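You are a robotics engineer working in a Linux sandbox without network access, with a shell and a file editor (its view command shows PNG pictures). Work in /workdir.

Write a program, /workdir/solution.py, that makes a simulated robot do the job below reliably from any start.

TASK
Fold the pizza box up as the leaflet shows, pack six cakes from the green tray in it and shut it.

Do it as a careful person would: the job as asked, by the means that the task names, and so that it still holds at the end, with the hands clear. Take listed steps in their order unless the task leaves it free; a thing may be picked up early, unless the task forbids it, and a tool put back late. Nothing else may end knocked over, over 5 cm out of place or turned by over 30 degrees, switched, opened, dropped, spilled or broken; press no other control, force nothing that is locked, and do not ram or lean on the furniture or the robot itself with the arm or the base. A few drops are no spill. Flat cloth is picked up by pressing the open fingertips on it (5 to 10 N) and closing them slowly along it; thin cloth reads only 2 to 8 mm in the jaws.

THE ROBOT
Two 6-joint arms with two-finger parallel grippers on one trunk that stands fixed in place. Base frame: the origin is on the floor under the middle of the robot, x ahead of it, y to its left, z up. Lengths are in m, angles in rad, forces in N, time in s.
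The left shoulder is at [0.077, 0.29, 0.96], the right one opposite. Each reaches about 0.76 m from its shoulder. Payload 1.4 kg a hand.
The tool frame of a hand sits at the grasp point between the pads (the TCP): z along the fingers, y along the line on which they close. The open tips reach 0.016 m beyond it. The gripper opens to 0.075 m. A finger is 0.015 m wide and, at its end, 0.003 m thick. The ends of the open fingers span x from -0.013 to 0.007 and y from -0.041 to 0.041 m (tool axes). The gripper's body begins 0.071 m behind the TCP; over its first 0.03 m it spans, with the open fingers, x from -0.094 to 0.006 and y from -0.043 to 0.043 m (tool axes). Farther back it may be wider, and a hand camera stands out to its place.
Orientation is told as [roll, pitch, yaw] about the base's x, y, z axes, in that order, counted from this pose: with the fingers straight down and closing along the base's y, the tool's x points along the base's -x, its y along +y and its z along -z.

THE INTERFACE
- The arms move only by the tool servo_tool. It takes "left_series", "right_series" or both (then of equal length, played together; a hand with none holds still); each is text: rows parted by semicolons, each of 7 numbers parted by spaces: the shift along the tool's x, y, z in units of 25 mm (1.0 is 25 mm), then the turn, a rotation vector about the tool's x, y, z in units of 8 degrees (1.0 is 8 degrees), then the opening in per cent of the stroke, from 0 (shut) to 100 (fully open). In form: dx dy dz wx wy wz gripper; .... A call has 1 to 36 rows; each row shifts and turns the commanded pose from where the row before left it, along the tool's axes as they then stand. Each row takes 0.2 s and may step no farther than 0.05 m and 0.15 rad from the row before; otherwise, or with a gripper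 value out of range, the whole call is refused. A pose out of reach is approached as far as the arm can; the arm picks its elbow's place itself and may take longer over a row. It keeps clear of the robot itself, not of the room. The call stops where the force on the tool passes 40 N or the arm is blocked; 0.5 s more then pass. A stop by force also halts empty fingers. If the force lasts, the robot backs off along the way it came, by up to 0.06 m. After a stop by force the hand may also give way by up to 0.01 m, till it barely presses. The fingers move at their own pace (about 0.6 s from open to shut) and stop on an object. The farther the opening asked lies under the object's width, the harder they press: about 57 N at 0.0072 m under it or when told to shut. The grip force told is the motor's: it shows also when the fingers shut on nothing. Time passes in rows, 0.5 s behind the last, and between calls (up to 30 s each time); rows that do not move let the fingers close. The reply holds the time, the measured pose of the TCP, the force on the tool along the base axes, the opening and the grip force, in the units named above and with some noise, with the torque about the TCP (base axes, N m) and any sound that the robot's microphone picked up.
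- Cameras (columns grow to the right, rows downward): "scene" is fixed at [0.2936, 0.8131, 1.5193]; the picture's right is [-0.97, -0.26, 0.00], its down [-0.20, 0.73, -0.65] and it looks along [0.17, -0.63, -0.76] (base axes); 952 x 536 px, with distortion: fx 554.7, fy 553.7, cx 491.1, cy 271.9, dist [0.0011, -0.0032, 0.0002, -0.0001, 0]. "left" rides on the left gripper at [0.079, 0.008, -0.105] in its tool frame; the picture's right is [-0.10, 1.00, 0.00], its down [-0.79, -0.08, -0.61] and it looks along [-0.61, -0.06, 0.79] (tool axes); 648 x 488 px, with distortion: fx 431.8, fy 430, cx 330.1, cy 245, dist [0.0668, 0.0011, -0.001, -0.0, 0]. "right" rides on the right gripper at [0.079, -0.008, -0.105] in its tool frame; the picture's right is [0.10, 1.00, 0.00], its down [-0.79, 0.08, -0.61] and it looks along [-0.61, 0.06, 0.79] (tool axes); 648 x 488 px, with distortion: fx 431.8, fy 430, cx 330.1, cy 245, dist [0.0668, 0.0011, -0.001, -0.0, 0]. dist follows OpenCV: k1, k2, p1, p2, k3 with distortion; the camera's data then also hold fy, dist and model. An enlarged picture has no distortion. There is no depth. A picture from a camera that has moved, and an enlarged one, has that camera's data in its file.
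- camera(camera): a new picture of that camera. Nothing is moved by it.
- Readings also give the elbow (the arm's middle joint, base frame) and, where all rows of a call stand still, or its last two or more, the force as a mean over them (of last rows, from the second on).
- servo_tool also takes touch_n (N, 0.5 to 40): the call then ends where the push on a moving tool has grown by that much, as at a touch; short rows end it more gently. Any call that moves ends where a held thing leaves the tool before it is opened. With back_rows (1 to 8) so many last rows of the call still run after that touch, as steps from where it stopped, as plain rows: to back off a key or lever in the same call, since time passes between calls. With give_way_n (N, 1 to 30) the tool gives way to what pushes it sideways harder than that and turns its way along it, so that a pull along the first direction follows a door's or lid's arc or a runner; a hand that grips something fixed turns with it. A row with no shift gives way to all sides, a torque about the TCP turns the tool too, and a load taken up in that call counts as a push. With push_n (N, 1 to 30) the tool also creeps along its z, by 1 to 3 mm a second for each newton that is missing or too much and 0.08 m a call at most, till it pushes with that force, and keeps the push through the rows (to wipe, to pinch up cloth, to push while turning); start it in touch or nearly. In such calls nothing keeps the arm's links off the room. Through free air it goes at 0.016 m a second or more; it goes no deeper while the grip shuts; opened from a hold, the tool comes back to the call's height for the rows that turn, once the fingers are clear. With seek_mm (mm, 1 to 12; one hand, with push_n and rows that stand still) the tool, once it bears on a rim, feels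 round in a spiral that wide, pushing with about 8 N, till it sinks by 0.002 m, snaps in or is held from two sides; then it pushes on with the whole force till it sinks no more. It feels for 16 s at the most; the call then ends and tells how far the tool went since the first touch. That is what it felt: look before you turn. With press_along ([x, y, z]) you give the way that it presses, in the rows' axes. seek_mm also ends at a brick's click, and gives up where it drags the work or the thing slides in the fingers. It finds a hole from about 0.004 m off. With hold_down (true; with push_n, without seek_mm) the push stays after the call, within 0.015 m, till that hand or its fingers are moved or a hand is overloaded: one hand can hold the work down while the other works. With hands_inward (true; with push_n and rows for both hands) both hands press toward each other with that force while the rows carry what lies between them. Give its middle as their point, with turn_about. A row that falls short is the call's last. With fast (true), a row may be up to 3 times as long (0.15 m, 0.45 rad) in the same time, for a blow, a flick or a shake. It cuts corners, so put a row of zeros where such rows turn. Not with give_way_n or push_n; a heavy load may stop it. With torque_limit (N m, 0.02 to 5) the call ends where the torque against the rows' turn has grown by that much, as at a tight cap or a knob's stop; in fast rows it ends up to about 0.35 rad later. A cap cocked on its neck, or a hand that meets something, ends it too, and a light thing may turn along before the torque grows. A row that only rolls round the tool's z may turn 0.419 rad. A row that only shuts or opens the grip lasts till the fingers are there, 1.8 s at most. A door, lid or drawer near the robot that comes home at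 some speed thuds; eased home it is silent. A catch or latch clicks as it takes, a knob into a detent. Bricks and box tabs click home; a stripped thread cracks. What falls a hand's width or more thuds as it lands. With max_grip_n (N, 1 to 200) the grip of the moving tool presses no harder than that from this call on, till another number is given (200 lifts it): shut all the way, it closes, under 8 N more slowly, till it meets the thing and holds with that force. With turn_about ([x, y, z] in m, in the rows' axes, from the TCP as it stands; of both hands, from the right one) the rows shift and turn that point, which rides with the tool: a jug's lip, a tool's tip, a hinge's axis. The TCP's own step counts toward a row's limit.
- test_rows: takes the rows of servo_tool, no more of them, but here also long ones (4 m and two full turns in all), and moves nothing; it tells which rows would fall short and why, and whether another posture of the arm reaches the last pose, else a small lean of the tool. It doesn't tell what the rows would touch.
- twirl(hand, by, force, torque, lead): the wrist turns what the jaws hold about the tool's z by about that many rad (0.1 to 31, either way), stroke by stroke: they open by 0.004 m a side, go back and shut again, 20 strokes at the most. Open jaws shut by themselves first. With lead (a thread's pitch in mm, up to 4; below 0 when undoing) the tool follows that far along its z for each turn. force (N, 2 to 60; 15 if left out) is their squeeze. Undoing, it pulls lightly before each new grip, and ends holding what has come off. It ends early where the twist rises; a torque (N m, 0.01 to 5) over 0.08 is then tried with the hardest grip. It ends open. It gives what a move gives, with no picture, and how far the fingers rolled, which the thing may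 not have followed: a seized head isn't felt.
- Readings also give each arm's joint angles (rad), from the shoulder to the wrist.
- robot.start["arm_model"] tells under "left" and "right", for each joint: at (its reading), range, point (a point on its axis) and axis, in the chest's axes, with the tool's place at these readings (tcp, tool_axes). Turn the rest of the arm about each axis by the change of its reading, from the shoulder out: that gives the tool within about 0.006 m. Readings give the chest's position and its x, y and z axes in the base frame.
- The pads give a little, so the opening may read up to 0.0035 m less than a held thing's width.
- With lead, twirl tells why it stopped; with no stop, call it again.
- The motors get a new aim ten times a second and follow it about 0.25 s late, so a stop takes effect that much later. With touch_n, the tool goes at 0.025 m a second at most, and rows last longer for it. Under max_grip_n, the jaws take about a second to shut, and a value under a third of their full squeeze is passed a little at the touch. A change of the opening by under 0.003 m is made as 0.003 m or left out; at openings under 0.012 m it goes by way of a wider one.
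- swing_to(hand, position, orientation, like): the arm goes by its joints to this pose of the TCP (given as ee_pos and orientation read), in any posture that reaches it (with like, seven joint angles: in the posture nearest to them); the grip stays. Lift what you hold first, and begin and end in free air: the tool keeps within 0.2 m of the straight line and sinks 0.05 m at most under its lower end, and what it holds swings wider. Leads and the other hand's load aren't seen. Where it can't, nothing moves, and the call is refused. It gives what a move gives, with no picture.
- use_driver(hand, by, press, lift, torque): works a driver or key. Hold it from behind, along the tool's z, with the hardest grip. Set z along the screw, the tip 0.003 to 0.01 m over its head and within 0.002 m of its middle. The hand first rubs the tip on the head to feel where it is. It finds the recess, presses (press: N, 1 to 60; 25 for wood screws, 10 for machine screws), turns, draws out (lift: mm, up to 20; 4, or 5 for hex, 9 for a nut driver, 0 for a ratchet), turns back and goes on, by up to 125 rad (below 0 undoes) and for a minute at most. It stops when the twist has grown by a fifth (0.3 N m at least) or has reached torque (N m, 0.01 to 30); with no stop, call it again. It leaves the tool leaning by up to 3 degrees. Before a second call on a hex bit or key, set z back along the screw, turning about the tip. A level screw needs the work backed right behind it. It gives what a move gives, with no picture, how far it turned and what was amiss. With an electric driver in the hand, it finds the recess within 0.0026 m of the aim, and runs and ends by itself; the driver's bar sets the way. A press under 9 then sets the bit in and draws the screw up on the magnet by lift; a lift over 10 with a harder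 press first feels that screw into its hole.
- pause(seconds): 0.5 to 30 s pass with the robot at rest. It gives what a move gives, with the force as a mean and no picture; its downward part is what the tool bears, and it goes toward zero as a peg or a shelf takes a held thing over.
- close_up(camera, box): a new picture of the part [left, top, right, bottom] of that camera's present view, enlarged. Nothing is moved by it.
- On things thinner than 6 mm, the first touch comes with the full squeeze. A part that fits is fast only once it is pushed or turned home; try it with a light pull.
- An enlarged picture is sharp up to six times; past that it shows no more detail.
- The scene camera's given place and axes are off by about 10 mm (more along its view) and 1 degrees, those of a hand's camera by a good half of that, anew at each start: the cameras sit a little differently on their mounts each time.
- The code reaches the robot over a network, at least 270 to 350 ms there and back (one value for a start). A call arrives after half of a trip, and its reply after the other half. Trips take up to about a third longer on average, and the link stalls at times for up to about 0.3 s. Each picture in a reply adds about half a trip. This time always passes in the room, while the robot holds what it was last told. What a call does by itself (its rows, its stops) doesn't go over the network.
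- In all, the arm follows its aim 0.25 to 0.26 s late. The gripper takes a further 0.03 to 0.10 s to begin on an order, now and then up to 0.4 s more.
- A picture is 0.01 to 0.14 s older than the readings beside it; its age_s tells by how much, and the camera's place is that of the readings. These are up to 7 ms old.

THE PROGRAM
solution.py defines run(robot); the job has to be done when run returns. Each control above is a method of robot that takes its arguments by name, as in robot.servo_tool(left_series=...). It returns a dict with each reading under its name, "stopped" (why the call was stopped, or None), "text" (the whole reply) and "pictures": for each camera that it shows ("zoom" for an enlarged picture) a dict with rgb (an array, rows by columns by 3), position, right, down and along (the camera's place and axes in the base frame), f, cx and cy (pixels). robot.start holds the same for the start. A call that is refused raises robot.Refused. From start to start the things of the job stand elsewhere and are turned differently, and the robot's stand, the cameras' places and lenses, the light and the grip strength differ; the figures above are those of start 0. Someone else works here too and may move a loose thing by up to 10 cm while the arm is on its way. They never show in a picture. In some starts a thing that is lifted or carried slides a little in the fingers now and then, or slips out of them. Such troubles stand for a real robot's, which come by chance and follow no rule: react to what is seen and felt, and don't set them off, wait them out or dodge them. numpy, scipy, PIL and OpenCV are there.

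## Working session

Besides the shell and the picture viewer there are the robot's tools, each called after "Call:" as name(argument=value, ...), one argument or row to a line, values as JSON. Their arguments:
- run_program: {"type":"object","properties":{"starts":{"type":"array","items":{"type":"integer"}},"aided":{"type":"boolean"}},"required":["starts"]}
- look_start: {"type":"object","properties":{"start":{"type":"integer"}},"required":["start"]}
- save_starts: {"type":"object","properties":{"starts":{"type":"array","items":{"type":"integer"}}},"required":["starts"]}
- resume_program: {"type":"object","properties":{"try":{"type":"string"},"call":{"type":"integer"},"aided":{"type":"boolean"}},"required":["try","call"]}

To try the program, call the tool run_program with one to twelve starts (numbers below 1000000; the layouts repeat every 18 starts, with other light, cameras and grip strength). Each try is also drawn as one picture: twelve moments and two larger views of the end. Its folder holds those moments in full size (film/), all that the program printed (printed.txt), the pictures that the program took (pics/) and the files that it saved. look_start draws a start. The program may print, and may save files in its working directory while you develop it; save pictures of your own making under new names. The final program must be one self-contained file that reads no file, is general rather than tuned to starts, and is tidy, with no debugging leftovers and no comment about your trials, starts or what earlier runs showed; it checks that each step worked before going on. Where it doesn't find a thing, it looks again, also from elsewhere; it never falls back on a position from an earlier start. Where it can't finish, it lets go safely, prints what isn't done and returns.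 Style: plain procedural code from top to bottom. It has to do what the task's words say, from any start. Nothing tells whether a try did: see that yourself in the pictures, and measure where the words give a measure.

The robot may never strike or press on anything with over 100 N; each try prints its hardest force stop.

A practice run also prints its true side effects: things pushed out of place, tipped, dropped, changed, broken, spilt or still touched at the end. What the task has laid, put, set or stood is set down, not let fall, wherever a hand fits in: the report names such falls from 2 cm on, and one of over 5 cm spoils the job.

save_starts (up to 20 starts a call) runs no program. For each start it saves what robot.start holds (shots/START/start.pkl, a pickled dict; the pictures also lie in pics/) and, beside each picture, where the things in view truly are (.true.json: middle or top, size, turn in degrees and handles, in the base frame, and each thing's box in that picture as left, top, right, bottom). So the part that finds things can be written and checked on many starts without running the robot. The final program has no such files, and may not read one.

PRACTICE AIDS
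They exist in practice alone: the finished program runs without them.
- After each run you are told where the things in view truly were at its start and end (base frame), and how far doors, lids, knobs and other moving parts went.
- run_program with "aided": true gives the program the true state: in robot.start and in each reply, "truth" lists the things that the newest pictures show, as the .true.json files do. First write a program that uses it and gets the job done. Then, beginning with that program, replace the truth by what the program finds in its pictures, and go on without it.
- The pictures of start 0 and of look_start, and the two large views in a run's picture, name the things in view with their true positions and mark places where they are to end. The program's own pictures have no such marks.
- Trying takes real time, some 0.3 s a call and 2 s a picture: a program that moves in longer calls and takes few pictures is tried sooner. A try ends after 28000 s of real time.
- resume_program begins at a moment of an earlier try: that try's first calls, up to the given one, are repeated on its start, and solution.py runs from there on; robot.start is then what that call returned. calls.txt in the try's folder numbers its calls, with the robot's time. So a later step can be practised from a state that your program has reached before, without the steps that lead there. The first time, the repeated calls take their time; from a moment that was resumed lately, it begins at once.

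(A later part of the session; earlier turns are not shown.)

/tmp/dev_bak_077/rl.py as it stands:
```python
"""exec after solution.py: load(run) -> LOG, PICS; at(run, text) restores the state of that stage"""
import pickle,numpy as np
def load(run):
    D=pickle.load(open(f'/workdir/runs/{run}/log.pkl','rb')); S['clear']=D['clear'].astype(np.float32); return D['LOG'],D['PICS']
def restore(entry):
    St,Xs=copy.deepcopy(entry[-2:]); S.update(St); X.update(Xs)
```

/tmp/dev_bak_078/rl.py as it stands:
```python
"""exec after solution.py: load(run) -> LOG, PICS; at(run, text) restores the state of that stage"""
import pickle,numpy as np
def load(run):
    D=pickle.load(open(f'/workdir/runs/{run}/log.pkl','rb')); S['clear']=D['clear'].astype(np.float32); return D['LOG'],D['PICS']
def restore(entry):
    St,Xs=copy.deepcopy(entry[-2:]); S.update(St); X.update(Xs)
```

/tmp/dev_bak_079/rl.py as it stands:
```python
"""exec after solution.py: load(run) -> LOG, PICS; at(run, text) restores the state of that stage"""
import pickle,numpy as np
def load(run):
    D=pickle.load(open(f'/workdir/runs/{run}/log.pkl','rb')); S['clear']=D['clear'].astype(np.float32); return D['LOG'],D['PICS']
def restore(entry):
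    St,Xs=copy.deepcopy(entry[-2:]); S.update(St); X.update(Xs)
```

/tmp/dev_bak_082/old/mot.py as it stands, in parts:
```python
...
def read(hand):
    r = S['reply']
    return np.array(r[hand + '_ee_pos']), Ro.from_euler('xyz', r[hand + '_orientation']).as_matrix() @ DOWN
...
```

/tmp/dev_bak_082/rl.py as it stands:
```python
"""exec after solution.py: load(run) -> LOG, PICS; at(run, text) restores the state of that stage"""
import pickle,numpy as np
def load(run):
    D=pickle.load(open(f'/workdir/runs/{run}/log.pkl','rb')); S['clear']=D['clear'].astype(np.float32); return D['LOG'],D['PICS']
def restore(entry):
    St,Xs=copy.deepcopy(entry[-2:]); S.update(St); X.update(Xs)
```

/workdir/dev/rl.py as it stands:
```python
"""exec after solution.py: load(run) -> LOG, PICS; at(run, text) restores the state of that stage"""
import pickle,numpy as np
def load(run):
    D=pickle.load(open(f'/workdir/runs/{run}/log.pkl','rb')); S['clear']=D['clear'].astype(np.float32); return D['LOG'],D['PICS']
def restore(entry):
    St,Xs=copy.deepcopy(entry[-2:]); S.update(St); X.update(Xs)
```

```bash
cd /workdir && sed -n '640,841p' dev/two.py
```

```text
        show('eased clicks %d' % S['clicks'], HANDS)  #D
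        go(hand, pose(*shut[:2], 0.024, -UP * 2), wait=4, max_grip_n=200)
        show('slipped clicks %d' % S['clicks'])  #D
        if MOCK: S['clicks'] = 2  #D
        if S['clicks'] >= 2:
            S['robot'].pause(seconds=25)
            peep('set', holder)  #D
            break
    let_go()


def holding_lid(plane, wall, lid, gap=0.0, depth=0.065, pull=0.0, push=0.0):
    """Holds the lid by its faces from above, pulls along it and pushes across it; the plane is that of the lid's crease in the flat blank."""
    w, a, radius = np.radians(wall), np.radians(wall + lid), 0.1963 - depth
    return finger(plane, 0.051 * (np.cos(w) - 1) + radius * np.cos(a), HALF_CARD + 0.051 * np.sin(w) + radius * np.sin(a),
                  push * np.sin(a) - pull * np.cos(a), -push * np.cos(a) - pull * np.sin(a), gap, 90 - wall - lid, 0)


def lid_pull(plane):
    """The lid's crease is the weaker one, so the back wall is raised by a pull along the lid."""
    return [holding_lid(plane, wall, 100 - 0.85 * wall, 0, 0.065, np.interp(wall, [10, 30, 70], [2, 4, 4.5]), np.interp(wall, [10, 70], [0.5, 2])) for wall in range(10, 71, 4)]


def raise_lid():
    width, resistance = 0.1963, 1.0
    hand, plane, _ = catch_edge('lid', width, 1, 7, 62, [(u, v) for u in (-0.07, -0.045, -0.02) for v in (0.005, 0.02)], lid_pull, {'back wall': 65, 'lid': 45})
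    go(hand, eased(hand, finger(plane, 0.13, 0.19)), finger(plane, 0.21, 0.13), finger(plane, 0.21, 0.03))
    info('freed', hand, plane)  #D
    go(hand, *(sweep_pose(plane, width, a, resistance) for a in np.linspace(12, 112, 24)), step=0.015, wait=1)
    picture('right'); info('swept', hand, plane)  #D
    go(hand, holding_lid(plane, 8, 90, 0.03), step=0.012)
    path = lid_pull(plane)
    go(hand, holding_lid(plane, 8, 90), wait=4)
    picture('right'); info('grasped %.1f' % (S['reply'][hand + '_grip_width'] * 1000), hand, plane, 0)  #D
    go(hand, *path, wait=1)
    S['robot'].pause(seconds=10)
    peep('lid', 'right')  #D
    believe('back wall', 30)
    believe('lid', 53)
    go(hand, holding_lid(plane, 50, 42), holding_lid(plane, 27, 54), step=0.012)
    go(hand, holding_lid(plane, 27, 54, 0.05), wait=2)
    go(hand, eased(hand, holding_lid(plane, 27, 54, 0.05, -0.025)))
    lift(other(hand))


def holding_cake(hand, bottom, turn, lean, gap=0.0, rise=0.0, force=0.0):
    """The pose at a cake that stands on this point; the fingers lean away from the shoulder, turned about the upright by `turn`."""
    way = rot(UP, turn) @ outward(hand, bottom)
    R = rot(cross(way, UP), lean) @ facing(-way)
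    return pose(bottom + UP * (0.017 + rise) + R @ [0.003, 0, 0.008], R, gap, -UP * force)


def cake_grips(hand, bottom, others):
    """For each lean of the hand, the best turn at a cake's place, with its merit."""
    frames, found = panel_frames(), {}
    cakes = np.array([(*cake[:2], cake[2] + 0.01, 0.023) for cake in others] + [(0, 0, 9, 0)])
    for lean, turn in itertools.product(range(0, 37, 6), range(-90, 91, 15)):
        poses = [holding_cake(hand, bottom, turn, lean, 0.056, rise) for rise in (0, 0.08)]
        reach = margin(hand, *poses)
        if reach > 0.04:
            balls = spheres(hand, poses[0])
            room = min(off_card(balls[2:], frames), 0.008) + 0.5 * min(apart(balls, cakes), 0.006) + min(*(leeway(hand, p) for p in (poses[0], hovering(hand, poses[1], 0.03))), 0.02)
            found[lean] = max(found.get(lean, (-9,)), (0.2 * min(reach, 0.15) + 8 * room - 0.0004 * lean - 0.00005 * abs(turn), turn))
    return found


def nearest_cake(point, within):
    cakes = [cake for cake in S['cakes'] if np.linalg.norm((cake - point)[:2]) < within]
    return min(cakes, key=lambda cake: np.linalg.norm(cake - point), default=None)


def free_slots():
    slots = [on_box(u, v, 0.003) for v in (0.034, -0.025) for u in (0.056, 0, -0.056)]
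    return [slot for slot in slots if nearest_cake(slot, 0.013) is None]


def pack_cake():
    """Carries the cake that suits best to the next free place in the box. One that lies astray in the box comes first."""
    def others(cake):
        return [rest for rest in S['cakes'] if rest is not cake]

    slots, options = free_slots(), []
    placed_well = [nearest_cake(on_box(u, v), 0.013) for u in (0.056, 0, -0.056) for v in (0.034, -0.025)]
    loose = [cake for cake in S['cakes'] if all(cake is not good for good in placed_well)]
    for cake in [cake for cake in loose if np.linalg.norm(cake - on_box(0, 0)) < 0.11] or loose:
        slot = next((slot for slot in slots if all(np.linalg.norm(rest - slot) > 0.047 for rest in others(cake))), slots[0])
        for hand in HANDS:
            here, there = cake_grips(hand, cake, others(cake)), cake_grips(hand, slot, others(cake))
            options += [(here[lean][0] + there[lean][0] + 0.08 * (hand == 'right') + 0.05 * cake[1], hand, cake, slot, lean, here[lean][1], there[lean][1])
                        for lean in here if lean in there]
    merit, hand, cake, slot, lean, first, second = best(options)
    note('cake', round(merit, 3), hand, np.round(cake[:2] * 1000), lean, first, second)  #D
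    travel(hand, hovering(hand, holding_cake(hand, cake, first, lean, 0.066, 0.03), 0.07), wait=1)
    note_cakes(snap(hand))
    if (cake := nearest_cake(cake, 0.02)) is None:
        raise Trouble('the cake is not where it was')
    settle(hand, holding_cake(hand, cake, first, lean, 0.066, 0.035))
    go(hand, holding_cake(hand, cake, first, lean, 0.066), step=0.012, wait=1)
    go(hand, holding_cake(hand, cake, first, lean), max_grip_n=4)
    show('cake', [hand])  #D
    if MOCK: S['reply'][hand + '_grip_width'] = 0.04; S['mock cakes'] = others(cake) + [slot]  #D
    if not 0.03 < S['reply'][hand + '_grip_width'] < 0.052:
        raise Trouble('no cake is in the fingers')
    S['cakes'] = others(cake)
    make_room(hand, holding_cake(hand, slot, second, lean, 0, 0.075))
    go(hand, holding_cake(hand, cake, first, lean, 0, 0.075), holding_cake(hand, slot, second, lean, 0, 0.075), carrying=True)
    settle(hand, holding_cake(hand, slot, second, lean, 0, 0.034), step=0.015, carrying=True)
    go(hand, holding_cake(hand, slot, second, lean), holding_cake(hand, slot, second, lean, 0, 0, 1), step=0.008, wait=1, carrying=True)
    show('set', [hand])  #D
    go(hand, holding_cake(hand, slot, second, lean, 0.054), wait=2)
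    go(hand, holding_cake(hand, slot, second, lean, 0.054, 0.04), hovering(hand, holding_cake(hand, slot, second, lean, 0.054, 0.04), 0.07), step=0.02, wait=1, max_grip_n=200)
    note_cakes(snap(hand))


def straddle(plane, s, z, lean, push=0.0, gap=OPEN):
    """The open hand lies behind the lid with its lower fingertip at this place. As it stands up, it rolls, to keep its wrist in reach."""
    tip, R, *rest = finger(plane, s, z, push, 0.1 * push, gap, lean)
    lower, T = plane[0] + plane[1] * s + UP * z, rot(R[:, 2], np.interp(lean, [32, 60], [35, 0]))
    return lower + T @ (tip - lower), T @ R, *rest


def tucking(plane, rise, flap, push=0.0, down=0.0, radius=0.027):
    """One fingertip lies near the end of the lid, which rises by this angle; the other one holds the flap at its angle to the lid."""
    lid, flap = np.exp(1j * np.radians([rise, rise - flap]))
    upper, lower = lid * (0.13 + 0.0015j), lid * 0.1533 + flap * (radius + 0.0015j)
    return finger(plane, lower.real - 0.163, lower.imag + 0.0525, push, down, abs(lower - upper), -np.angle(lower - upper, True))


def shutting_planes():
    """The planes across the back wall and the front wall in which the left and the right hand work best."""
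    backs, fronts = [], []
    for place, sign, sideways in itertools.product((-0.03, 0, 0.03), (-1, 1), range(-30, 31, 6)):
        back, front = (on_box(place, 0.0815), *section('back wall', place, sign, sideways)[1:]), section('front wall', place, sign, sideways)
        poses = [straddle(back, *knot) for knot in ((0.15, 0.02, 68), (0.04, 0.035, 73), (0.002, 0.044, 70, 8), (0.002, 0.044, 46, 9))]
        backs.append((min(margin('left', *poses), 0.2) - 0.002 * abs(sideways) - abs(place), back))
        poses = [tucking(front, *knot) for knot in ((42, 70, 0, 0, 0.06), (25, 35), (11, 115, 2), (0, 20))] + [finger(front, 0.002, 0.03, 7, 0, 0, 38)]
        fronts.append((min(margin('right', *poses), 0.2) - 0.003 * abs(sideways) - 3 * abs(place), front))
    return best(backs)[1], best(fronts)[1]


def push_up(back, front):
    """The left hand pushes the lid up with its upper finger till the lower one reaches the back wall, and that wall upright.
    It then leans the lid down, so that the wings slip in before the back ears. The right hand backs the box meanwhile."""
    def backing(s, z, push=0.0):
        return finger(front, s, z, push, 0.2 * push, 0, 38)

    travel('right', backing(0.03, 0.1))
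    settle('right', backing(0.012, 0.03))
    travel('left', straddle(back, 0.16, 0.05, 60, 0, 0.06))
    settle('left', straddle(back, 0.145, 0.018, 68, 0, 0.06))
    go('right', backing(0.002, 0.03), step=0.006)
    knots = [(0.145, 0.018, 68, 0, 0.06), (0.11, 0.018, 68, 0.5, 0.06), (0.072, 0.028, 70, 2, OPEN), (0.04, 0.036, 73, 3, OPEN),
             (0.017, 0.042, 75, 4.5, OPEN), (0.002, 0.044, 70, 8, OPEN), (0.002, 0.044, 46, 8, OPEN)]
    for ends in zip(knots, knots[1:]):
        steps = along_knots(ends, 8)
        play({'left': [straddle(back, *step) for step in steps], 'right': [backing(0.002, 0.03, max(step[3] - 1, 0)) for step in steps]})
        if not MOCK: picture('right'); info('up %s' % np.round(fingertip('left', back) * 1000), 'right', front)  #D
        if fingertip('right', front)[0] > 0.022:
            raise Trouble('the box slides away')
    S['robot'].pause(seconds=10)
    play({'left': through('left', [straddle(back, 0.002, 0.044, 45, 0.5)]), 'right': through('right', [backing(0.002, 0.03)])})
    go('right', backing(0.05, 0.04), backing(0.07, 0.13), step=0.015)


def tuck_flap(back, front):
    """The right hand takes the lid down with one finger, pinches the flap in with the other and carries it down behind the front wall,
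    while the left one backs the box. Then it presses the lid home."""
    def move(*knots):
        steps = along_knots(knots, 7 * len(knots) - 6) + [knots[-1]] * 3
        play({'right': [tucking(front, *step) for step in steps], 'left': [straddle(back, 0.002, 0.044, 45, 0.5 + 0.8 * step[2]) for step in steps]})
        if not MOCK: picture('right'); info('tuck %s d%s g%.0f/%.0f N%.1f %s' % (knots[-1][:2], np.round(np.array([front[1], UP]) @ (measured('right')[0] - S['aim', 'right'][0]) * 1000), S['reply']['right_grip_width'] * 1000, S['aim', 'right'][2] * 1000, S['reply']['right_grip_force'], np.round(fingertip('left', back) * 1000)), 'right', front)  #D

    front = front[0] - front[1] * np.clip(fingertip('left', back)[0] - 0.002, -0.01, 0.01), *front[1:]
    flat = 42 if S['tries'] == 0 else 24
    over, onto, bent, down = (42, 70, 0, 0, 0.06), (25, flat, 0, 0.3, 0.029), (24, 118, 2.5, 1, 0.027), (11, 114, 2, 2, 0.027)
    go('right', hovering('right', tucking(front, *over), 0.03))
    settle('right', tucking(front, *over))
    move(over, (27, 52, 0, 0.3, 0.056), (25, flat - 5, 0, 0.3, 0.048), onto)
    move(onto, (25, 65, 1, 0.5, 0.027), (25, 85, 3, 1, 0.027))
    move((25, 85, 3, 1, 0.027), bent)
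    move(bent, down)
    move(down, (12, 92, 0, 1, 0.019), (12, 30, 0, 1, 0.03))
    S['trim', 'right'] = np.zeros(3)
    go('left', straddle(back, 0.012, 0.044, 50), straddle(back, 0.09, 0.06, 55))
    home = finger(front, -0.036, 0.054, 0, 2, 0.07, 10, -1)
    go('right', finger(front, -0.036, 0.074, 0, 1.5, 0.07, 10, -1), home, step=0.006, wait=1)
    for _ in range(3):
        peep('home', 'right')  #D
        if (high := fingertip('right', front, -1)[1] - 0.054) < 0.003:
            break
        S['trim', 'right'] = S['trim', 'right'] - UP * min(high, 0.008)
        go('right', home, wait=2)
    S['robot'].pause(seconds=10)
    go('right', pose(*home[:3]), raised('right', home, 0.13), step=0.015)


def shut_lid():
    planes = shutting_planes()
    push_up(*planes)
    tuck_flap(*planes)
    for name in 'back wall', 'lid', 'lid flap':
        believe(name, 90)
```

```bash
cd /workdir && cat dev/mot.py dev/act.py; cat /tmp/calls.py
```

```text
# The robot's last reply, what each hand was last told, and what is known of the work place.
S = {'left end': 0.63, 'clear': np.ones(GRID.shape[:2]), 'edge': 0.1, 'cakes': [], 'clicks': 0, 'tries': 0}
FRICTION = np.array([0.0035, 0.015, 0.011, 0.012, 0.009, 0.008])
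FLEX = np.array([0.0005, 0.0005, 0.00025])


class Trouble(Exception):
    pass


def pose(tip, R, grip=0.0, push=(0, 0, 0), twist=(0, 0, 0)):
    """What a hand is to do: fingertip place, axes, opening (m), and the force and torque it is to exert."""
    return np.array(tip, float), R, grip, np.array([*push, *twist], float)


def measured(hand):
    return true_pose(hand, *read_pose(S['reply'], hand))


def resync(hand, grip):
    S['aim', hand] = pose(*measured(hand), grip)
    S['sent', hand] = read_pose(S['reply'], hand)
    S['slack', hand], S['trim', hand], S['unsure', hand] = np.zeros(6), np.zeros(3), 1.0


def take_stock(hand, reply):
    """Rows are steps from the commanded pose, which a stop changes; an arm at rest in free air shows where that pose now is."""
    sent, read = (joints(hand, *p)[0] for p in (S['sent', hand], read_pose(reply, hand)))
    S['sent', hand] = chain(hand, sent + S['unsure', hand] * (read + S['slack', hand] - sent))[:2]
    S['unsure', hand] = max(0.2, S['unsure', hand] / 2)


def begin(robot):
    S['robot'], S['reply'] = robot, robot.start
    for hand in HANDS:
        resync(hand, min(0.075, robot.start[hand + '_grip_width']))


def readings(hand, aim):
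    """The joint readings at which the hand truly is at this pose, and their margin to a limit."""
    q, margin = joints(hand, aim[0] - X[hand][6:9], aim[1])
    q = q - joint_errors(hand, q)
    return q, min(margin + 0.1, joints(hand, *chain(hand, q)[:2])[1])


def strained(hand, aim, slack=0.0):
    """The pose to ask of the soft arm so that it comes to `aim` and pushes as wanted there."""
    q = readings(hand, (aim[0] + FLEX * aim[3][:3], aim[1]))[0]
    tip, _, points, axes = chain(hand, q)
    torque = np.cross(axes, tip - points) @ aim[3][:3] + axes @ aim[3][3:]
    return pose(*chain(hand, q + torque / STIFFNESS + slack)[:2], aim[2])


def command(hand, aim):
    moved = readings(hand, aim)[0] - readings(hand, S['aim', hand])[0]
    S['slack', hand] = np.clip(S['slack', hand] + 3 * moved, -FRICTION, FRICTION)
    return strained(hand, (aim[0] + S['trim', hand], *aim[1:]), S['slack', hand])[:2]


def between(a, b, step, turn):
    w = Rotation.from_matrix(a[1].T @ b[1]).as_rotvec()
    n = int(np.ceil(max(1e-6, np.linalg.norm(b[0] - a[0]) / step, np.linalg.norm(w) / turn, np.linalg.norm(b[3][:3] - a[3][:3]) / 3)))
    return [(a[0] + (b[0] - a[0]) * k, a[1] @ Rotation.from_rotvec(w * k).as_matrix(), a[2] + (b[2] - a[2]) * k, a[3] + (b[3] - a[3]) * k)
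            for k in np.arange(1, n + 1) / n]


def through(hand, poses, step=0.03, turn=0.1):
    poses = [S['aim', hand], *poses]
    return [p for a, b in zip(poses, poses[1:]) for p in between(a, b, step, turn)]


def row(hand, aim):
    (a, A), (b, B) = S['sent', hand], command(hand, aim)
    shift = A.T @ (b - B @ TIP - a + A @ TIP)
    turn = Rotation.from_matrix(A.T @ B).as_rotvec()
    part = min(1.0, 0.049 / max(np.linalg.norm(shift), 1e-9), 0.148 / max(np.linalg.norm(turn), 1e-9))
    B = A @ Rotation.from_rotvec(turn * part).as_matrix()
    S['sent', hand], S['aim', hand] = (a - A @ TIP + A @ shift * part + B @ TIP, B), aim
    return ' '.join('%.5f' % x for x in [*shift * part / 0.025, *np.degrees(turn * part) / 8, np.clip(aim[2] / 0.00075, 0, 100)])


def play(paths, carrying=False, again=True, **options):
    """Runs the hands along their lists of poses, while a hand that has none keeps up its push.
    A hand that presses down so hard that it takes itself for blocked eases off, and the move goes on."""
    paths = {hand: paths.get(hand, [S['aim', hand]]) for hand in HANDS if hand in paths or S['aim', hand][3].any()}
    n = max(len(path) for path in paths.values())
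    paths = {hand: path + path[-1:] * (n - len(path)) for hand, path in paths.items()}
    check(paths)  #D
    series = {hand + '_series': ';'.join(row(hand, aim) for aim in path[:36]) for hand, path in paths.items()}
    reply = S['reply'] = S['robot'].servo_tool(**series, **options)
    S['clicks'] += reply['text'].count('click')
    log()  #D
    astray = [hand for hand in HANDS if reply['stopped'] or hand + ' hand out of reach' in reply['text']]
    for hand in astray:
        resync(hand, S['aim', hand][2])
    stop = re.search(r'row (\d+) \((\w+) hand.*(left the tool|was blocked)', reply['stopped'] or '')
    if stop and stop[3] == 'was blocked' and again and paths[stop[2]][-1][3][2] < -5:
        paths[stop[2]] = [(*aim[:3], 0.75 * aim[3]) for aim in paths[stop[2]]]
    elif reply['stopped'] and (carrying or not stop or stop[3] == 'was blocked'):
        raise Trouble(reply['stopped'])
    done = int(stop[1]) - 1 if stop else min(n - bool(astray and again), 36)
    if done < n:
        if astray:
            play({hand: through(hand, [path[done]]) + [path[done]] for hand, path in paths.items()}, carrying, False, **options)
        play({hand: path[done:] for hand, path in paths.items()}, carrying, not astray, **options)


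def go(hand, *poses, step=0.03, turn=0.1, wait=0, **options):
    play({hand: through(hand, poses, step, turn) + [poses[-1]] * wait}, **options)


def settle(hand, *poses, **options):
    """Goes through these poses in free air and from then on makes up for what the soft arm lies off the last."""
    go(hand, *poses, wait=2, **options)
    S['trim', hand] = np.clip(S['trim', hand] + poses[-1][0] - measured(hand)[0], -0.015, 0.015)


FINGER_BALLS = [(-0.003, 0.003, -0.006, 0.006), (-0.012, 0.007, -0.03, 0.011), (-0.012, 0.012, -0.062, 0.016), (-0.04, 0.01, -0.062, 0.014),
                (-0.072, 0.01, -0.075, 0.013), (-0.01, 0.025, -0.095, 0.018), (-0.075, 0.025, -0.095, 0.018)]
HAND_BALLS = [(x, y, -0.105, 0.021) for x in (-0.014, -0.074) for y in (-0.024, 0.024)] + [
    (-0.044, 0, -0.135, 0.032), (-0.044, 0, -0.17, 0.034), (0.087, 0, -0.13, 0.024), (0.04, 0, -0.135, 0.01)]


def spheres(hand, aim):
    """Balls (x, y, z, radius) that cover the arm at this pose, from the fingertips to the shoulder."""
    tip, R, gap = aim[:3]
    _, _, points, axes = chain(hand, joints(hand, tip, R)[0])
    balls = np.array([(x, side * (y + gap / 2), z, r) for x, y, z, r in FINGER_BALLS for side in (-1, 1)] + HAND_BALLS)
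    balls[:, :3] = tip + balls[:, :3] @ R.T
    arm = [points[4] + axes[4] * 0.05 * np.sign(axes[4] @ (points[1] - points[0] + UP * 0.02))]
    arm += [points[k] + (points[k - 1] - points[k]) * (i + 1) / n for k, n in ((4, 2), (3, 6), (2, 6)) for i in range(n)]
    return np.vstack([balls, np.c_[arm, [0.048] + [0.036] * 14]])


def claimed(hand, aim):
    """The balls where the robot takes the arm to be when it is sent to this pose."""
    return spheres(hand, strained(hand, aim))


def apart(a, b):
    return (cdist(a[:, :3], b[:, :3]) - a[:, 3:] - b[:, 3]).min()


def off_card(balls, frames=None, but=()):
    turns, shifts = frames or panel_frames()
    local = np.einsum('kji,nkj->nki', turns, balls[:, None, :3] - shifts)
    return (np.linalg.norm(local - np.clip(local, *BOUNDS), axis=2) - balls[:, 3:])[:, [name not in but for name in NAMES]].min()


def off_room(balls):
    """The room that the balls leave to the trunk and the arms' mounts on it, which the robot keeps even its fingers well off,
    to the left end of the work place and to the leaflet, which leans back."""
    x, y, z, radius = np.minimum(balls[:-8], [9, 9, 9, 0.036]).T
    trunk = np.linalg.norm(np.maximum([x - 0.164, abs(y) - 0.43, z - 0.86], 0), axis=0)
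    mounts = np.linalg.norm([x - 0.06, abs(y) - 0.3, np.maximum(z - 0.96, 0)], axis=0) - 0.064
    leaflet = sample(S['clear'], (balls[None, :-8, :2] - GRID[0, 0, :2]) / CELL)[0] + 0.25 * (z - TABLE)
    return min((np.minimum(trunk, mounts) - np.maximum(radius, 0.02 * (radius > 0))).min(), (np.minimum(leaflet, S['left end'] - y) - radius).min())


def taken(hand, aim):
    """The balls of an arm at this pose, together with those of the pose that it is sent to for it."""
    return np.vstack([claimed(hand, aim), spheres(hand, aim)])


def leeway(hand, aim):
    return min(off_room(spheres(hand, aim)), off_room(claimed(hand, aim)))


GAZE = unit([-0.36, 0.0, 0.93])
EYE = np.array([0.079, 0.0, -0.121])
OPEN = 0.075
SHOTS = {'left': [(0, -0.09, 0, 0, 15), (0.06, -0.06, -85, 0, 25), (-0.06, 0.04, -85, 0, -15), (0, 0.11, 0, 30, 0), (0, 0.06, 0, -30, 0),
                  (0.06, 0.2, 85, 0, 25), (-0.06, 0.1, 85, 0, -15), (0, 0.26, 0, 0, 0)],
         'right': [(0, -0.12, 0, 0, 15), (-0.06, -0.09, -70, 0, 10), (-0.06, -0.04, 70, 0, 10), (0, -0.04, 0, 25, 10), (0, -0.06, 0, -25, 10),
                   (-0.04, -0.12, 0, 0, -15), (0, 0.04, 0, 0, 25)]}
PARK = {'left': np.array([0.24, 0.5, 0.98]), 'right': np.array([0.26, -0.42, 0.94])}


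def facing(x):
    """Axes of an upright tool whose x points this way."""
    return np.array([unit(x), cross(-UP, unit(x)), -UP]).T


def outward(hand, point):
    return unit((point - SHOULDER[hand]) * [1, 1, 0])


def best(options):
    """The option with the highest merit, which comes first in each. On a further try a near rival may win."""
    if not (options := list(options)):
        raise Trouble('no arm reaches there')
    return max(options, key=lambda option: option[0] + 0.003 * S['tries'] * np.random.randn())


def margin(hand, *poses):
    return min(readings(hand, aim)[1] for aim in poses)


def eased(hand, aim, pivot=None, limit=60):
    """The pose, leaned toward the shoulder about its tip or a pivot as far as the arm needs to reach it."""
    pivot = aim[0] if pivot is None else pivot
    turns = (rot(cross(outward(hand, aim[0]), UP), lean) for lean in range(0, limit + 1, 2))
    poses = ((pivot + T @ (aim[0] - pivot), T @ aim[1], *aim[2:]) for T in turns)
    return next((p for p in poses if margin(hand, p) > 0.05), aim)


def viewing(hand, point, R, distance=0.3):
    return eased(hand, pose(point - R @ (EYE + GAZE * distance), R, OPEN), point)


def other(hand):
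    return HANDS[hand == 'left']


def raised(hand, aim, height):
    return eased(hand, pose([*aim[0][:2], max(aim[0][2], TABLE + height)], aim[1], aim[2]))


def parked(hand):
    return pose(PARK[hand], facing(-outward(hand, PARK[hand])), S['aim', hand][2])


def route(hand, aim):
    """A way through free air to this pose, and the room that it leaves beyond what is needed."""
    start, rest, frames = pose(*S['aim', hand][:3]), taken(other(hand), S['aim', other(hand)]), panel_frames()

    def room(p):
        balls, told = spheres(hand, p), claimed(hand, p)
        return np.array([apart(told, rest) - 0.04, off_card(balls, frames) - 0.025, min(off_room(balls), off_room(told)) - 0.015,
                         (balls[:, 2] - balls[:, 3]).min() - TABLE - 0.05, margin(hand, p) * 0.1])

    excused = np.minimum(np.minimum(room(start), room(aim)) - 0.003, 0)
    best = -np.inf, None
    for stops in [[]] + [[raised(hand, p, height) for p in (start, aim)] for height in (0.15, 0.22, 0.3)] + [
            [raised(hand, start, height), parked(hand), raised(hand, aim, height)] for height in (0.1, 0.3)]:
        q = [joints(hand, *p[:2])[0] for p in [start, *stops, aim]]
        way = [pose(*chain(hand, a + (b - a) * k)[:2], aim[2]) for a, b in zip(q, q[1:])
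               for k in np.linspace(0, 1, 2 + int(np.linalg.norm((b - a) * [1.3, 1.3, 1, 1, 1, 1]) / 0.13))[1:]]
        best = max(best, (min((room(p) - excused).min() for p in way), way), key=lambda option: option[0])
        if best[0] >= 0:
            break
    return best[::-1]


def park(hand):
    S['trim', hand] = np.zeros(3)
    go(hand, *route(hand, parked(hand))[0], step=0.045, turn=0.145)


def make_room(hand, aim, needed=False):
    """Parks the other arm if it is idle and in the way of this pose."""
    idle = S['aim', other(hand)]
    if not idle[3].any() and (needed or apart(claimed(hand, aim), claimed(other(hand), idle)) < 0.033):
        park(other(hand))


def travel(hand, aim, *then, **options):
    """Goes to a pose through free air, and on through further poses in straight lines."""
    make_room(hand, aim, route(hand, aim)[1] < 0)
    way, room = route(hand, aim)
    S['trim', hand] = np.zeros(3)
    if room < -0.005: note('TIGHT route', hand, round(room * 1000))  #D
    go(hand, *way, *then, step=0.045, turn=0.145, **options)


def picture(name):
    reply = {**S['reply'], **S['robot'].camera(camera=name)}
    logpic(name, reply)  #D
    if name in HANDS:
        take_stock(name, reply)
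    return reply


def snap(name):
    reply = picture(name)
    return view_of(name, reply['pictures'][name], reply)


def overview(hand, point, back, distance):
    """A picture of this point from above, taken from farther off where the card is in the way, or an arm that holds it."""
    def merit(aim):
        return min(apart(taken(hand, aim), taken(other(hand), rest)), 0.05) * rest[3].any() + min(off_card(spheres(hand, aim)), 0.03) + min(margin(hand, aim), 0)

    out, rest = outward(hand, point), S['aim', other(hand)]
    travel(hand, max((viewing(hand, point + [0, aside, 0], rot(out, -300 * aside) @ rot(cross(out, UP), back) @ facing(-out), distance + more)
                      for aside in (0, 0.03, 0.06, 0.09, 0.12) for more in (0, 0.025, 0.05, 0.075)), key=merit), wait=1)
    return snap(hand)


def survey(hand, pairs, ends):
    """Calibrates an arm from pictures of the flat blank."""
    replies = []
    for u, v, roll, sideways, back in SHOTS[hand]:
        point = on_box(u, v)
        out = outward(hand, point)
        aims = (viewing(hand, point, rot(out, sideways * k) @ rot(cross(out, UP), 5 + (back - 5) * k) @ rot(UP, roll) @ facing(-out)) for k in (1, 0.6, 0.2))
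        if aim := next((aim for aim in aims if leeway(hand, aim) > 0.02 and margin(hand, aim) > 0.03), None):
            travel(hand, aim, wait=1)
            replies.append(picture(hand))
    views = calibrate(hand, replies, pairs, ends)
    for hand in HANDS:
        S['calibrated', hand], S['aim', hand] = X[hand], pose(*measured(hand), OPEN)
    return views


def get_bearings():
    """Finds the blank, the leaflet and the table's edge, and calibrates both arms."""
    pictures = [view_of(name, S['reply']['pictures'][name], S['reply']) for name in ('scene', 'left')]
    for y in (0.2, 0.05, 0.35):
        if any(map(find_box, pictures)):
            S['left end'] = max(0.63, X['box'][1] + 0.47)
            find_leaflet(pictures[0])
            pairs, ends = [], []
            if (views := survey('left', pairs, ends)) and survey('right', pairs, ends):
                park('right')
                park('left')
                if MOCK: return mock_bearings()  #D
                find_edge(views)
                scene = snap('scene')
                refine([scene], {'wobble': WOBBLE * 8}, (20, 12, 6, 3))
                if support(scene) > 0.7:
                    find_leaflet(scene)
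                X['wobble'] = np.zeros(6)
                bearings_info()  #D
                return
        park('right')
        view = overview('left', np.array([0.4, y, TABLE]), 10, 0.42)
        park('left')
        pictures = [snap('scene'), view]
    raise Trouble('the flat box was not found')


def inspect(*hinges, hands=HANDS[::-1], guesses=({},)):
    """Looks at the box from above, finds it anew and measures these hinges."""
    for back, distance in (15, 0.36), (0, 0.44), (30, 0.4):
        middle = placed(RIM, RIM_PANEL)[np.isin(RIM_PANEL, [0, *map(NAMES.index, hinges)])].mean(0)
        views = [overview(hand, middle - 0.02 * outward(hand, middle), back, distance) for hand in hands]
        if MOCK: return  #D
        found = locate(views, hinges, guesses)
        found = compare(hinges, found)  #D
        X.update({hand: S['calibrated', hand] for hand in hands})
        if found:
            return
    raise Trouble('the box was lost from sight')


def look(*hands):
    """A last look from just over the work."""
    if MOCK: return  #D
    views = [snap(hand) for hand in hands]
    X.update({hand: S['calibrated', hand] for hand in hands})
    fit(views, [], np.array([0.003, 0.003, 0.02]), (10, 6, 3))
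    if look_info(views): return  #D
    if support(*views) < 0.42:
        raise Trouble('the box is not where it was')


def note_cakes(view):
    """Brings the list of cakes up to date where this view shows the table."""
    found = cakes_in(view)
    if MOCK: return mock_cakes(view)  #D
    cakes_info(view, found)  #D
    for cake in S['cakes']:
        shown = sample(view['open'], project(view, cake + CUBE[None] * [0.02, 0.02, 0] + UP * 0.028)).all()
        if not shown and all(np.linalg.norm(cake - fresh) > 0.04 for fresh in found):
            found.append(cake)
    S['cakes'] = found


def find_cakes():
    """Looks over the table to the right of the box, and farther round, till six cakes are known."""
    for shift in (0, 0), (0, 0), (-0.09, 0), (0.07, -0.08), (0.07, 0.1), (-0.05, -0.14), (-0.05, 0.18):
        loose = [cake for cake in S['cakes'] if np.linalg.norm(cake - on_box(0, 0)) > 0.13]
        middle = np.mean(loose, 0) if loose else np.array([0.42, max(X['box'][1] - 0.36, -0.25), TABLE])
        point = np.clip(middle + [*shift, 0], [0.3, -0.35, 0], [0.6, 0.2, 1])
        note_cakes(overview('right', point, 10, 0.4))
        if len(S['cakes']) == 6:
            return
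    raise Trouble('six cakes were not found')
import glob,sys
exec(open('/workdir/solution.py').read()); exec(open('/workdir/dev/rl.py').read())
run,t0,t1=sys.argv[1],float(sys.argv[2]),float(sys.argv[3])
L,P=load(run)
for r,a,b in L:
    if 'sent' in r and t0<=r['time']<=t1:
        X.update(r['X']); s='%d t%.1f'%(-r['call'],r['time'])
        for i,h in enumerate(HANDS):
            m=read_pose(r,h); aim=r['aims'][i]
            if len(sys.argv)>4 and h not in sys.argv[4]: continue
            s+=' | sent%s read%s d%s F%s g%.0f'%(joints(h,*r['sent'][i])[0].round(2),np.delete(np.round(r[h+'_joint angles'],2),2),np.round((true_pose(h,*m)[0]-aim[0])*1000),np.round(r[h+'_wrist_force']),r[h+'_grip_width']*1000)
        print(s, (r['stopped'] or '')[11:60])
```

```bash
cd /workdir && cat > /tmp/grip.py <<'E'
import glob,sys
exec(open('/workdir/solution.py').read()); exec(open('/workdir/dev/rl.py').read())
for run in sys.argv[1:]:
    L,P=load(run); on=False; s=''
    for r,a,b in L:
        if 'stage' in r:
            if s: print(run,s)
            s=''; on=r['stage'].startswith('pack'); continue
        if on and 'sent' in r:
            h='right'
            if r['aims'][1][2]<0.01 or r['right_grip_force']>0.3: s+=' | %d t%.1f g%.1f N%.1f Fz%.0f'%(-r['call'],r['time'],r[h+'_grip_width']*1000,r[h+'_grip_force'],r[h+'_wrist_force'][2])
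E
python3 /tmp/grip.py 082_start49 082_start36 082_start42 082_start41 082_start40 082_start44; sed -n 505,516p runs/082_start49/calls.txt | cut -c1-200
```

```text
082_start49  | 499 t1513.9 g42.9 N2.7 Fz1 | 500 t1517.8 g39.2 N3.3 Fz1 | 501 t1521.7 g39.2 N3.6 Fz-1 | 502 t1523.5 g39.2 N3.0 Fz1 | 503 t1525.7 g39.2 N3.0 Fz2
082_start49  | 511 t1542.6 g41.3 N4.8 Fz2 | 512 t1546.4 g31.6 N7.6 Fz-0 | 513 t1548.2 g31.6 N7.2 Fz0 | 514 t1550.5 g31.6 N6.5 Fz4
082_start49  | 522 t1567.3 g41.3 N5.9 Fz0 | 523 t1571.3 g36.7 N6.2 Fz-1 | 524 t1573.2 g37.0 N5.5 Fz0 | 525 t1575.4 g37.0 N6.7 Fz2
082_start49  | 533 t1592.0 g41.3 N5.4 Fz1 | 534 t1596.1 g37.5 N5.6 Fz0 | 535 t1597.9 g37.5 N5.2 Fz-0 | 536 t1600.1 g37.5 N4.6 Fz0
082_start49  | 556 t1644.7 g38.6 N6.8 Fz2 | 557 t1649.2 g38.1 N4.0 Fz-1 | 558 t1651.0 g38.1 N4.1 Fz1 | 559 t1653.2 g38.1 N4.1 Fz0
082_start49  | 567 t1669.1 g41.3 N11.7 Fz0 | 568 t1673.5 g38.3 N4.2 Fz0 | 569 t1675.4 g38.3 N4.0 Fz1 | 570 t1677.6 g38.3 N4.2 Fz-0
082_start36  | 518 t1579.4 g40.0 N8.1 Fz1 | 519 t1583.3 g39.1 N2.8 Fz2 | 520 t1586.3 g39.1 N3.4 Fz-1 | 521 t1588.2 g39.1 N3.0 Fz1 | 522 t1590.4 g39.1 N3.3 Fz2
082_start36  | 530 t1607.0 g41.6 N1.5 Fz1 | 531 t1610.2 g38.2 N4.2 Fz-1 | 532 t1612.1 g38.2 N3.9 Fz1 | 533 t1614.3 g38.2 N3.6 Fz4
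082_start36  | 541 t1629.8 g38.9 N5.7 Fz1 | 542 t1633.2 g38.5 N4.0 Fz-0 | 543 t1635.1 g38.5 N3.8 Fz0 | 544 t1637.3 g38.5 N4.6 Fz3
082_start36  | 552 t1653.8 g39.1 N4.7 Fz1 | 553 t1657.0 g38.8 N3.6 Fz-0 | 554 t1658.8 g38.8 N4.2 Fz-0 | 555 t1661.0 g38.8 N3.8 Fz2
082_start36  | 563 t1675.2 g41.4 N1.7 Fz1 | 564 t1678.8 g38.1 N4.1 Fz-1 | 565 t1680.6 g38.1 N3.6 Fz1 | 566 t1682.8 g38.1 N4.6 Fz2
082_start36  | 574 t1697.0 g41.7 N1.7 Fz1 | 575 t1700.7 g38.4 N3.8 Fz0 | 576 t1702.5 g38.4 N3.2 Fz0 | 577 t1704.7 g38.4 N3.9 Fz3
082_start42  | 484 t1501.3 g39.0 N3.5 Fz2 | 485 t1505.6 g39.0 N2.9 Fz2 | 486 t1509.3 g39.0 N3.2 Fz-1 | 487 t1511.1 g39.0 N3.1 Fz1 | 488 t1513.3 g39.0 N3.5 Fz2
082_start42  | 496 t1529.8 g39.0 N7.8 Fz0 | 497 t1533.4 g38.2 N3.7 Fz-1 | 498 t1535.3 g38.2 N4.0 Fz0 | 499 t1537.5 g38.2 N3.9 Fz3
082_start42  | 507 t1554.2 g42.1 N1.6 Fz1 | 508 t1557.8 g38.6 N3.4 Fz-0 | 509 t1559.6 g38.6 N3.6 Fz-0 | 510 t1561.8 g38.6 N4.3 Fz4
082_start42  | 518 t1578.0 g39.4 N5.2 Fz2 | 519 t1581.8 g39.0 N4.0 Fz-1 | 520 t1583.6 g39.0 N3.6 Fz1 | 521 t1585.8 g39.0 N3.7 Fz3
082_start42  | 529 t1601.5 g40.2 N6.2 Fz1 | 530 t1605.3 g39.4 N3.4 Fz-1 | 531 t1607.1 g39.4 N3.2 Fz1 | 532 t1609.3 g39.4 N2.9 Fz4
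082_start42  | 540 t1624.4 g42.1 N1.9 Fz2 | 541 t1628.3 g38.6 N3.9 Fz-1 | 542 t1630.1 g38.6 N4.5 Fz0 | 543 t1632.3 g38.6 N4.1 Fz2
082_start41  | 466 t1457.4 g40.7 N11.9 Fz1 | 467 t1461.0 g38.9 N3.1 Fz-0 | 468 t1462.9 g38.9 N3.3 Fz1 | 469 t1465.1 g38.9 N3.0 Fz3
082_start41  | 477 t1483.9 g0.0 N8.6 Fz0
082_start41  | 490 t1510.0 g41.8 N1.0 Fz2 | 491 t1514.2 g38.2 N3.6 Fz-1 | 492 t1516.1 g38.5 N4.1 Fz0 | 493 t1518.3 g38.5 N4.2 Fz3
082_start41  | 501 t1533.7 g40.3 N7.5 Fz2 | 502 t1537.6 g39.6 N2.8 Fz1 | 503 t1539.5 g39.6 N3.1 Fz0 | 504 t1541.7 g39.6 N3.1 Fz2
082_start41  | 512 t1558.0 g40.0 N6.4 Fz1 | 513 t1562.0 g39.2 N3.0 Fz-0 | 514 t1563.9 g39.2 N3.4 Fz0 | 515 t1566.2 g39.2 N3.3 Fz2
082_start41  | 523 t1581.0 g42.1 N1.9 Fz1 | 524 t1585.5 g38.9 N4.1 Fz-0 | 525 t1587.3 g38.9 N3.7 Fz1 | 526 t1589.5 g38.9 N4.0 Fz3
082_start41  | 534 t1604.5 g39.2 N5.2 Fz2 | 535 t1608.9 g38.9 N3.5 Fz-1 | 536 t1610.7 g38.9 N3.1 Fz0 | 537 t1613.0 g38.9 N4.1 Fz3
082_start40  | 511 t1561.0 g41.6 N9.5 Fz1 | 512 t1564.8 g39.4 N3.5 Fz2 | 513 t1567.8 g39.0 N3.5 Fz-0 | 514 t1569.7 g39.0 N3.2 Fz0 | 515 t1571.9 g39.0 N3.3 Fz3
082_start40  | 523 t1590.2 g0.0 N5.4 Fz1
082_start40  | 531 t1605.7 g41.6 N1.5 Fz1 | 532 t1609.4 g38.4 N4.4 Fz-1 | 533 t1611.2 g38.4 N4.3 Fz1 | 534 t1613.4 g38.1 N3.7 Fz3
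082_start40  | 542 t1628.0 g41.0 N11.1 Fz4 | 543 t1631.2 g39.4 N2.7 Fz0 | 544 t1633.0 g39.4 N3.8 Fz0 | 545 t1635.3 g39.4 N2.9 Fz2
082_start40  | 553 t1650.3 g39.4 N7.0 Fz0 | 554 t1653.5 g38.7 N3.4 Fz-1 | 555 t1655.3 g38.7 N3.1 Fz0 | 556 t1657.6 g38.7 N3.2 Fz2
082_start40  | 564 t1672.2 g40.3 N8.7 Fz0 | 565 t1675.3 g38.4 N4.3 Fz-0 | 566 t1677.1 g38.1 N4.6 Fz-0 | 567 t1679.3 g38.1 N4.3 Fz3
082_start40  | 575 t1693.7 g39.4 N7.3 Fz2 | 576 t1697.2 g38.7 N3.6 Fz-2 | 577 t1699.0 g38.7 N3.2 Fz0 | 578 t1701.2 g38.7 N4.0 Fz3
082_start44  | 610 t1895.2 g40.0 N3.0 Fz1 | 611 t1899.8 g36.3 N5.0 Fz0 | 612 t1903.2 g36.3 N5.4 Fz-1 | 613 t1905.1 g36.3 N5.9 Fz0 | 614 t1907.4 g36.3 N5.3 Fz5
082_start44  | 657 t2006.1 g39.1 N10.3 Fz3 | 658 t2011.2 g38.1 N4.2 Fz2 | 659 t2014.7 g38.1 N4.2 Fz-0 | 660 t2016.6 g38.1 N3.8 Fz-0 | 661 t2018.9 g38.1 N4.1 Fz3
082_start44  | 718 t2146.0 g39.3 N5.5 Fz0 | 719 t2150.7 g39.1 N3.6 Fz2 | 720 t2154.3 g39.1 N3.4 Fz-1 | 721 t2156.2 g39.1 N3.4 Fz0 | 722 t2158.7 g39.1 N3.3 Fz5
505 1529.6 s servo_tool
506 1529.9 s camera
507 1536.2 s servo_tool
508 1536.5 s camera
509 1538.5 s servo_tool
510 1540.2 s servo_tool
511 1542.6 s servo_tool
512 1546.4 s servo_tool
513 1548.2 s servo_tool
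514 1550.5 s servo_tool
515 1551.9 s servo_tool
516 1554.3 s servo_tool
```

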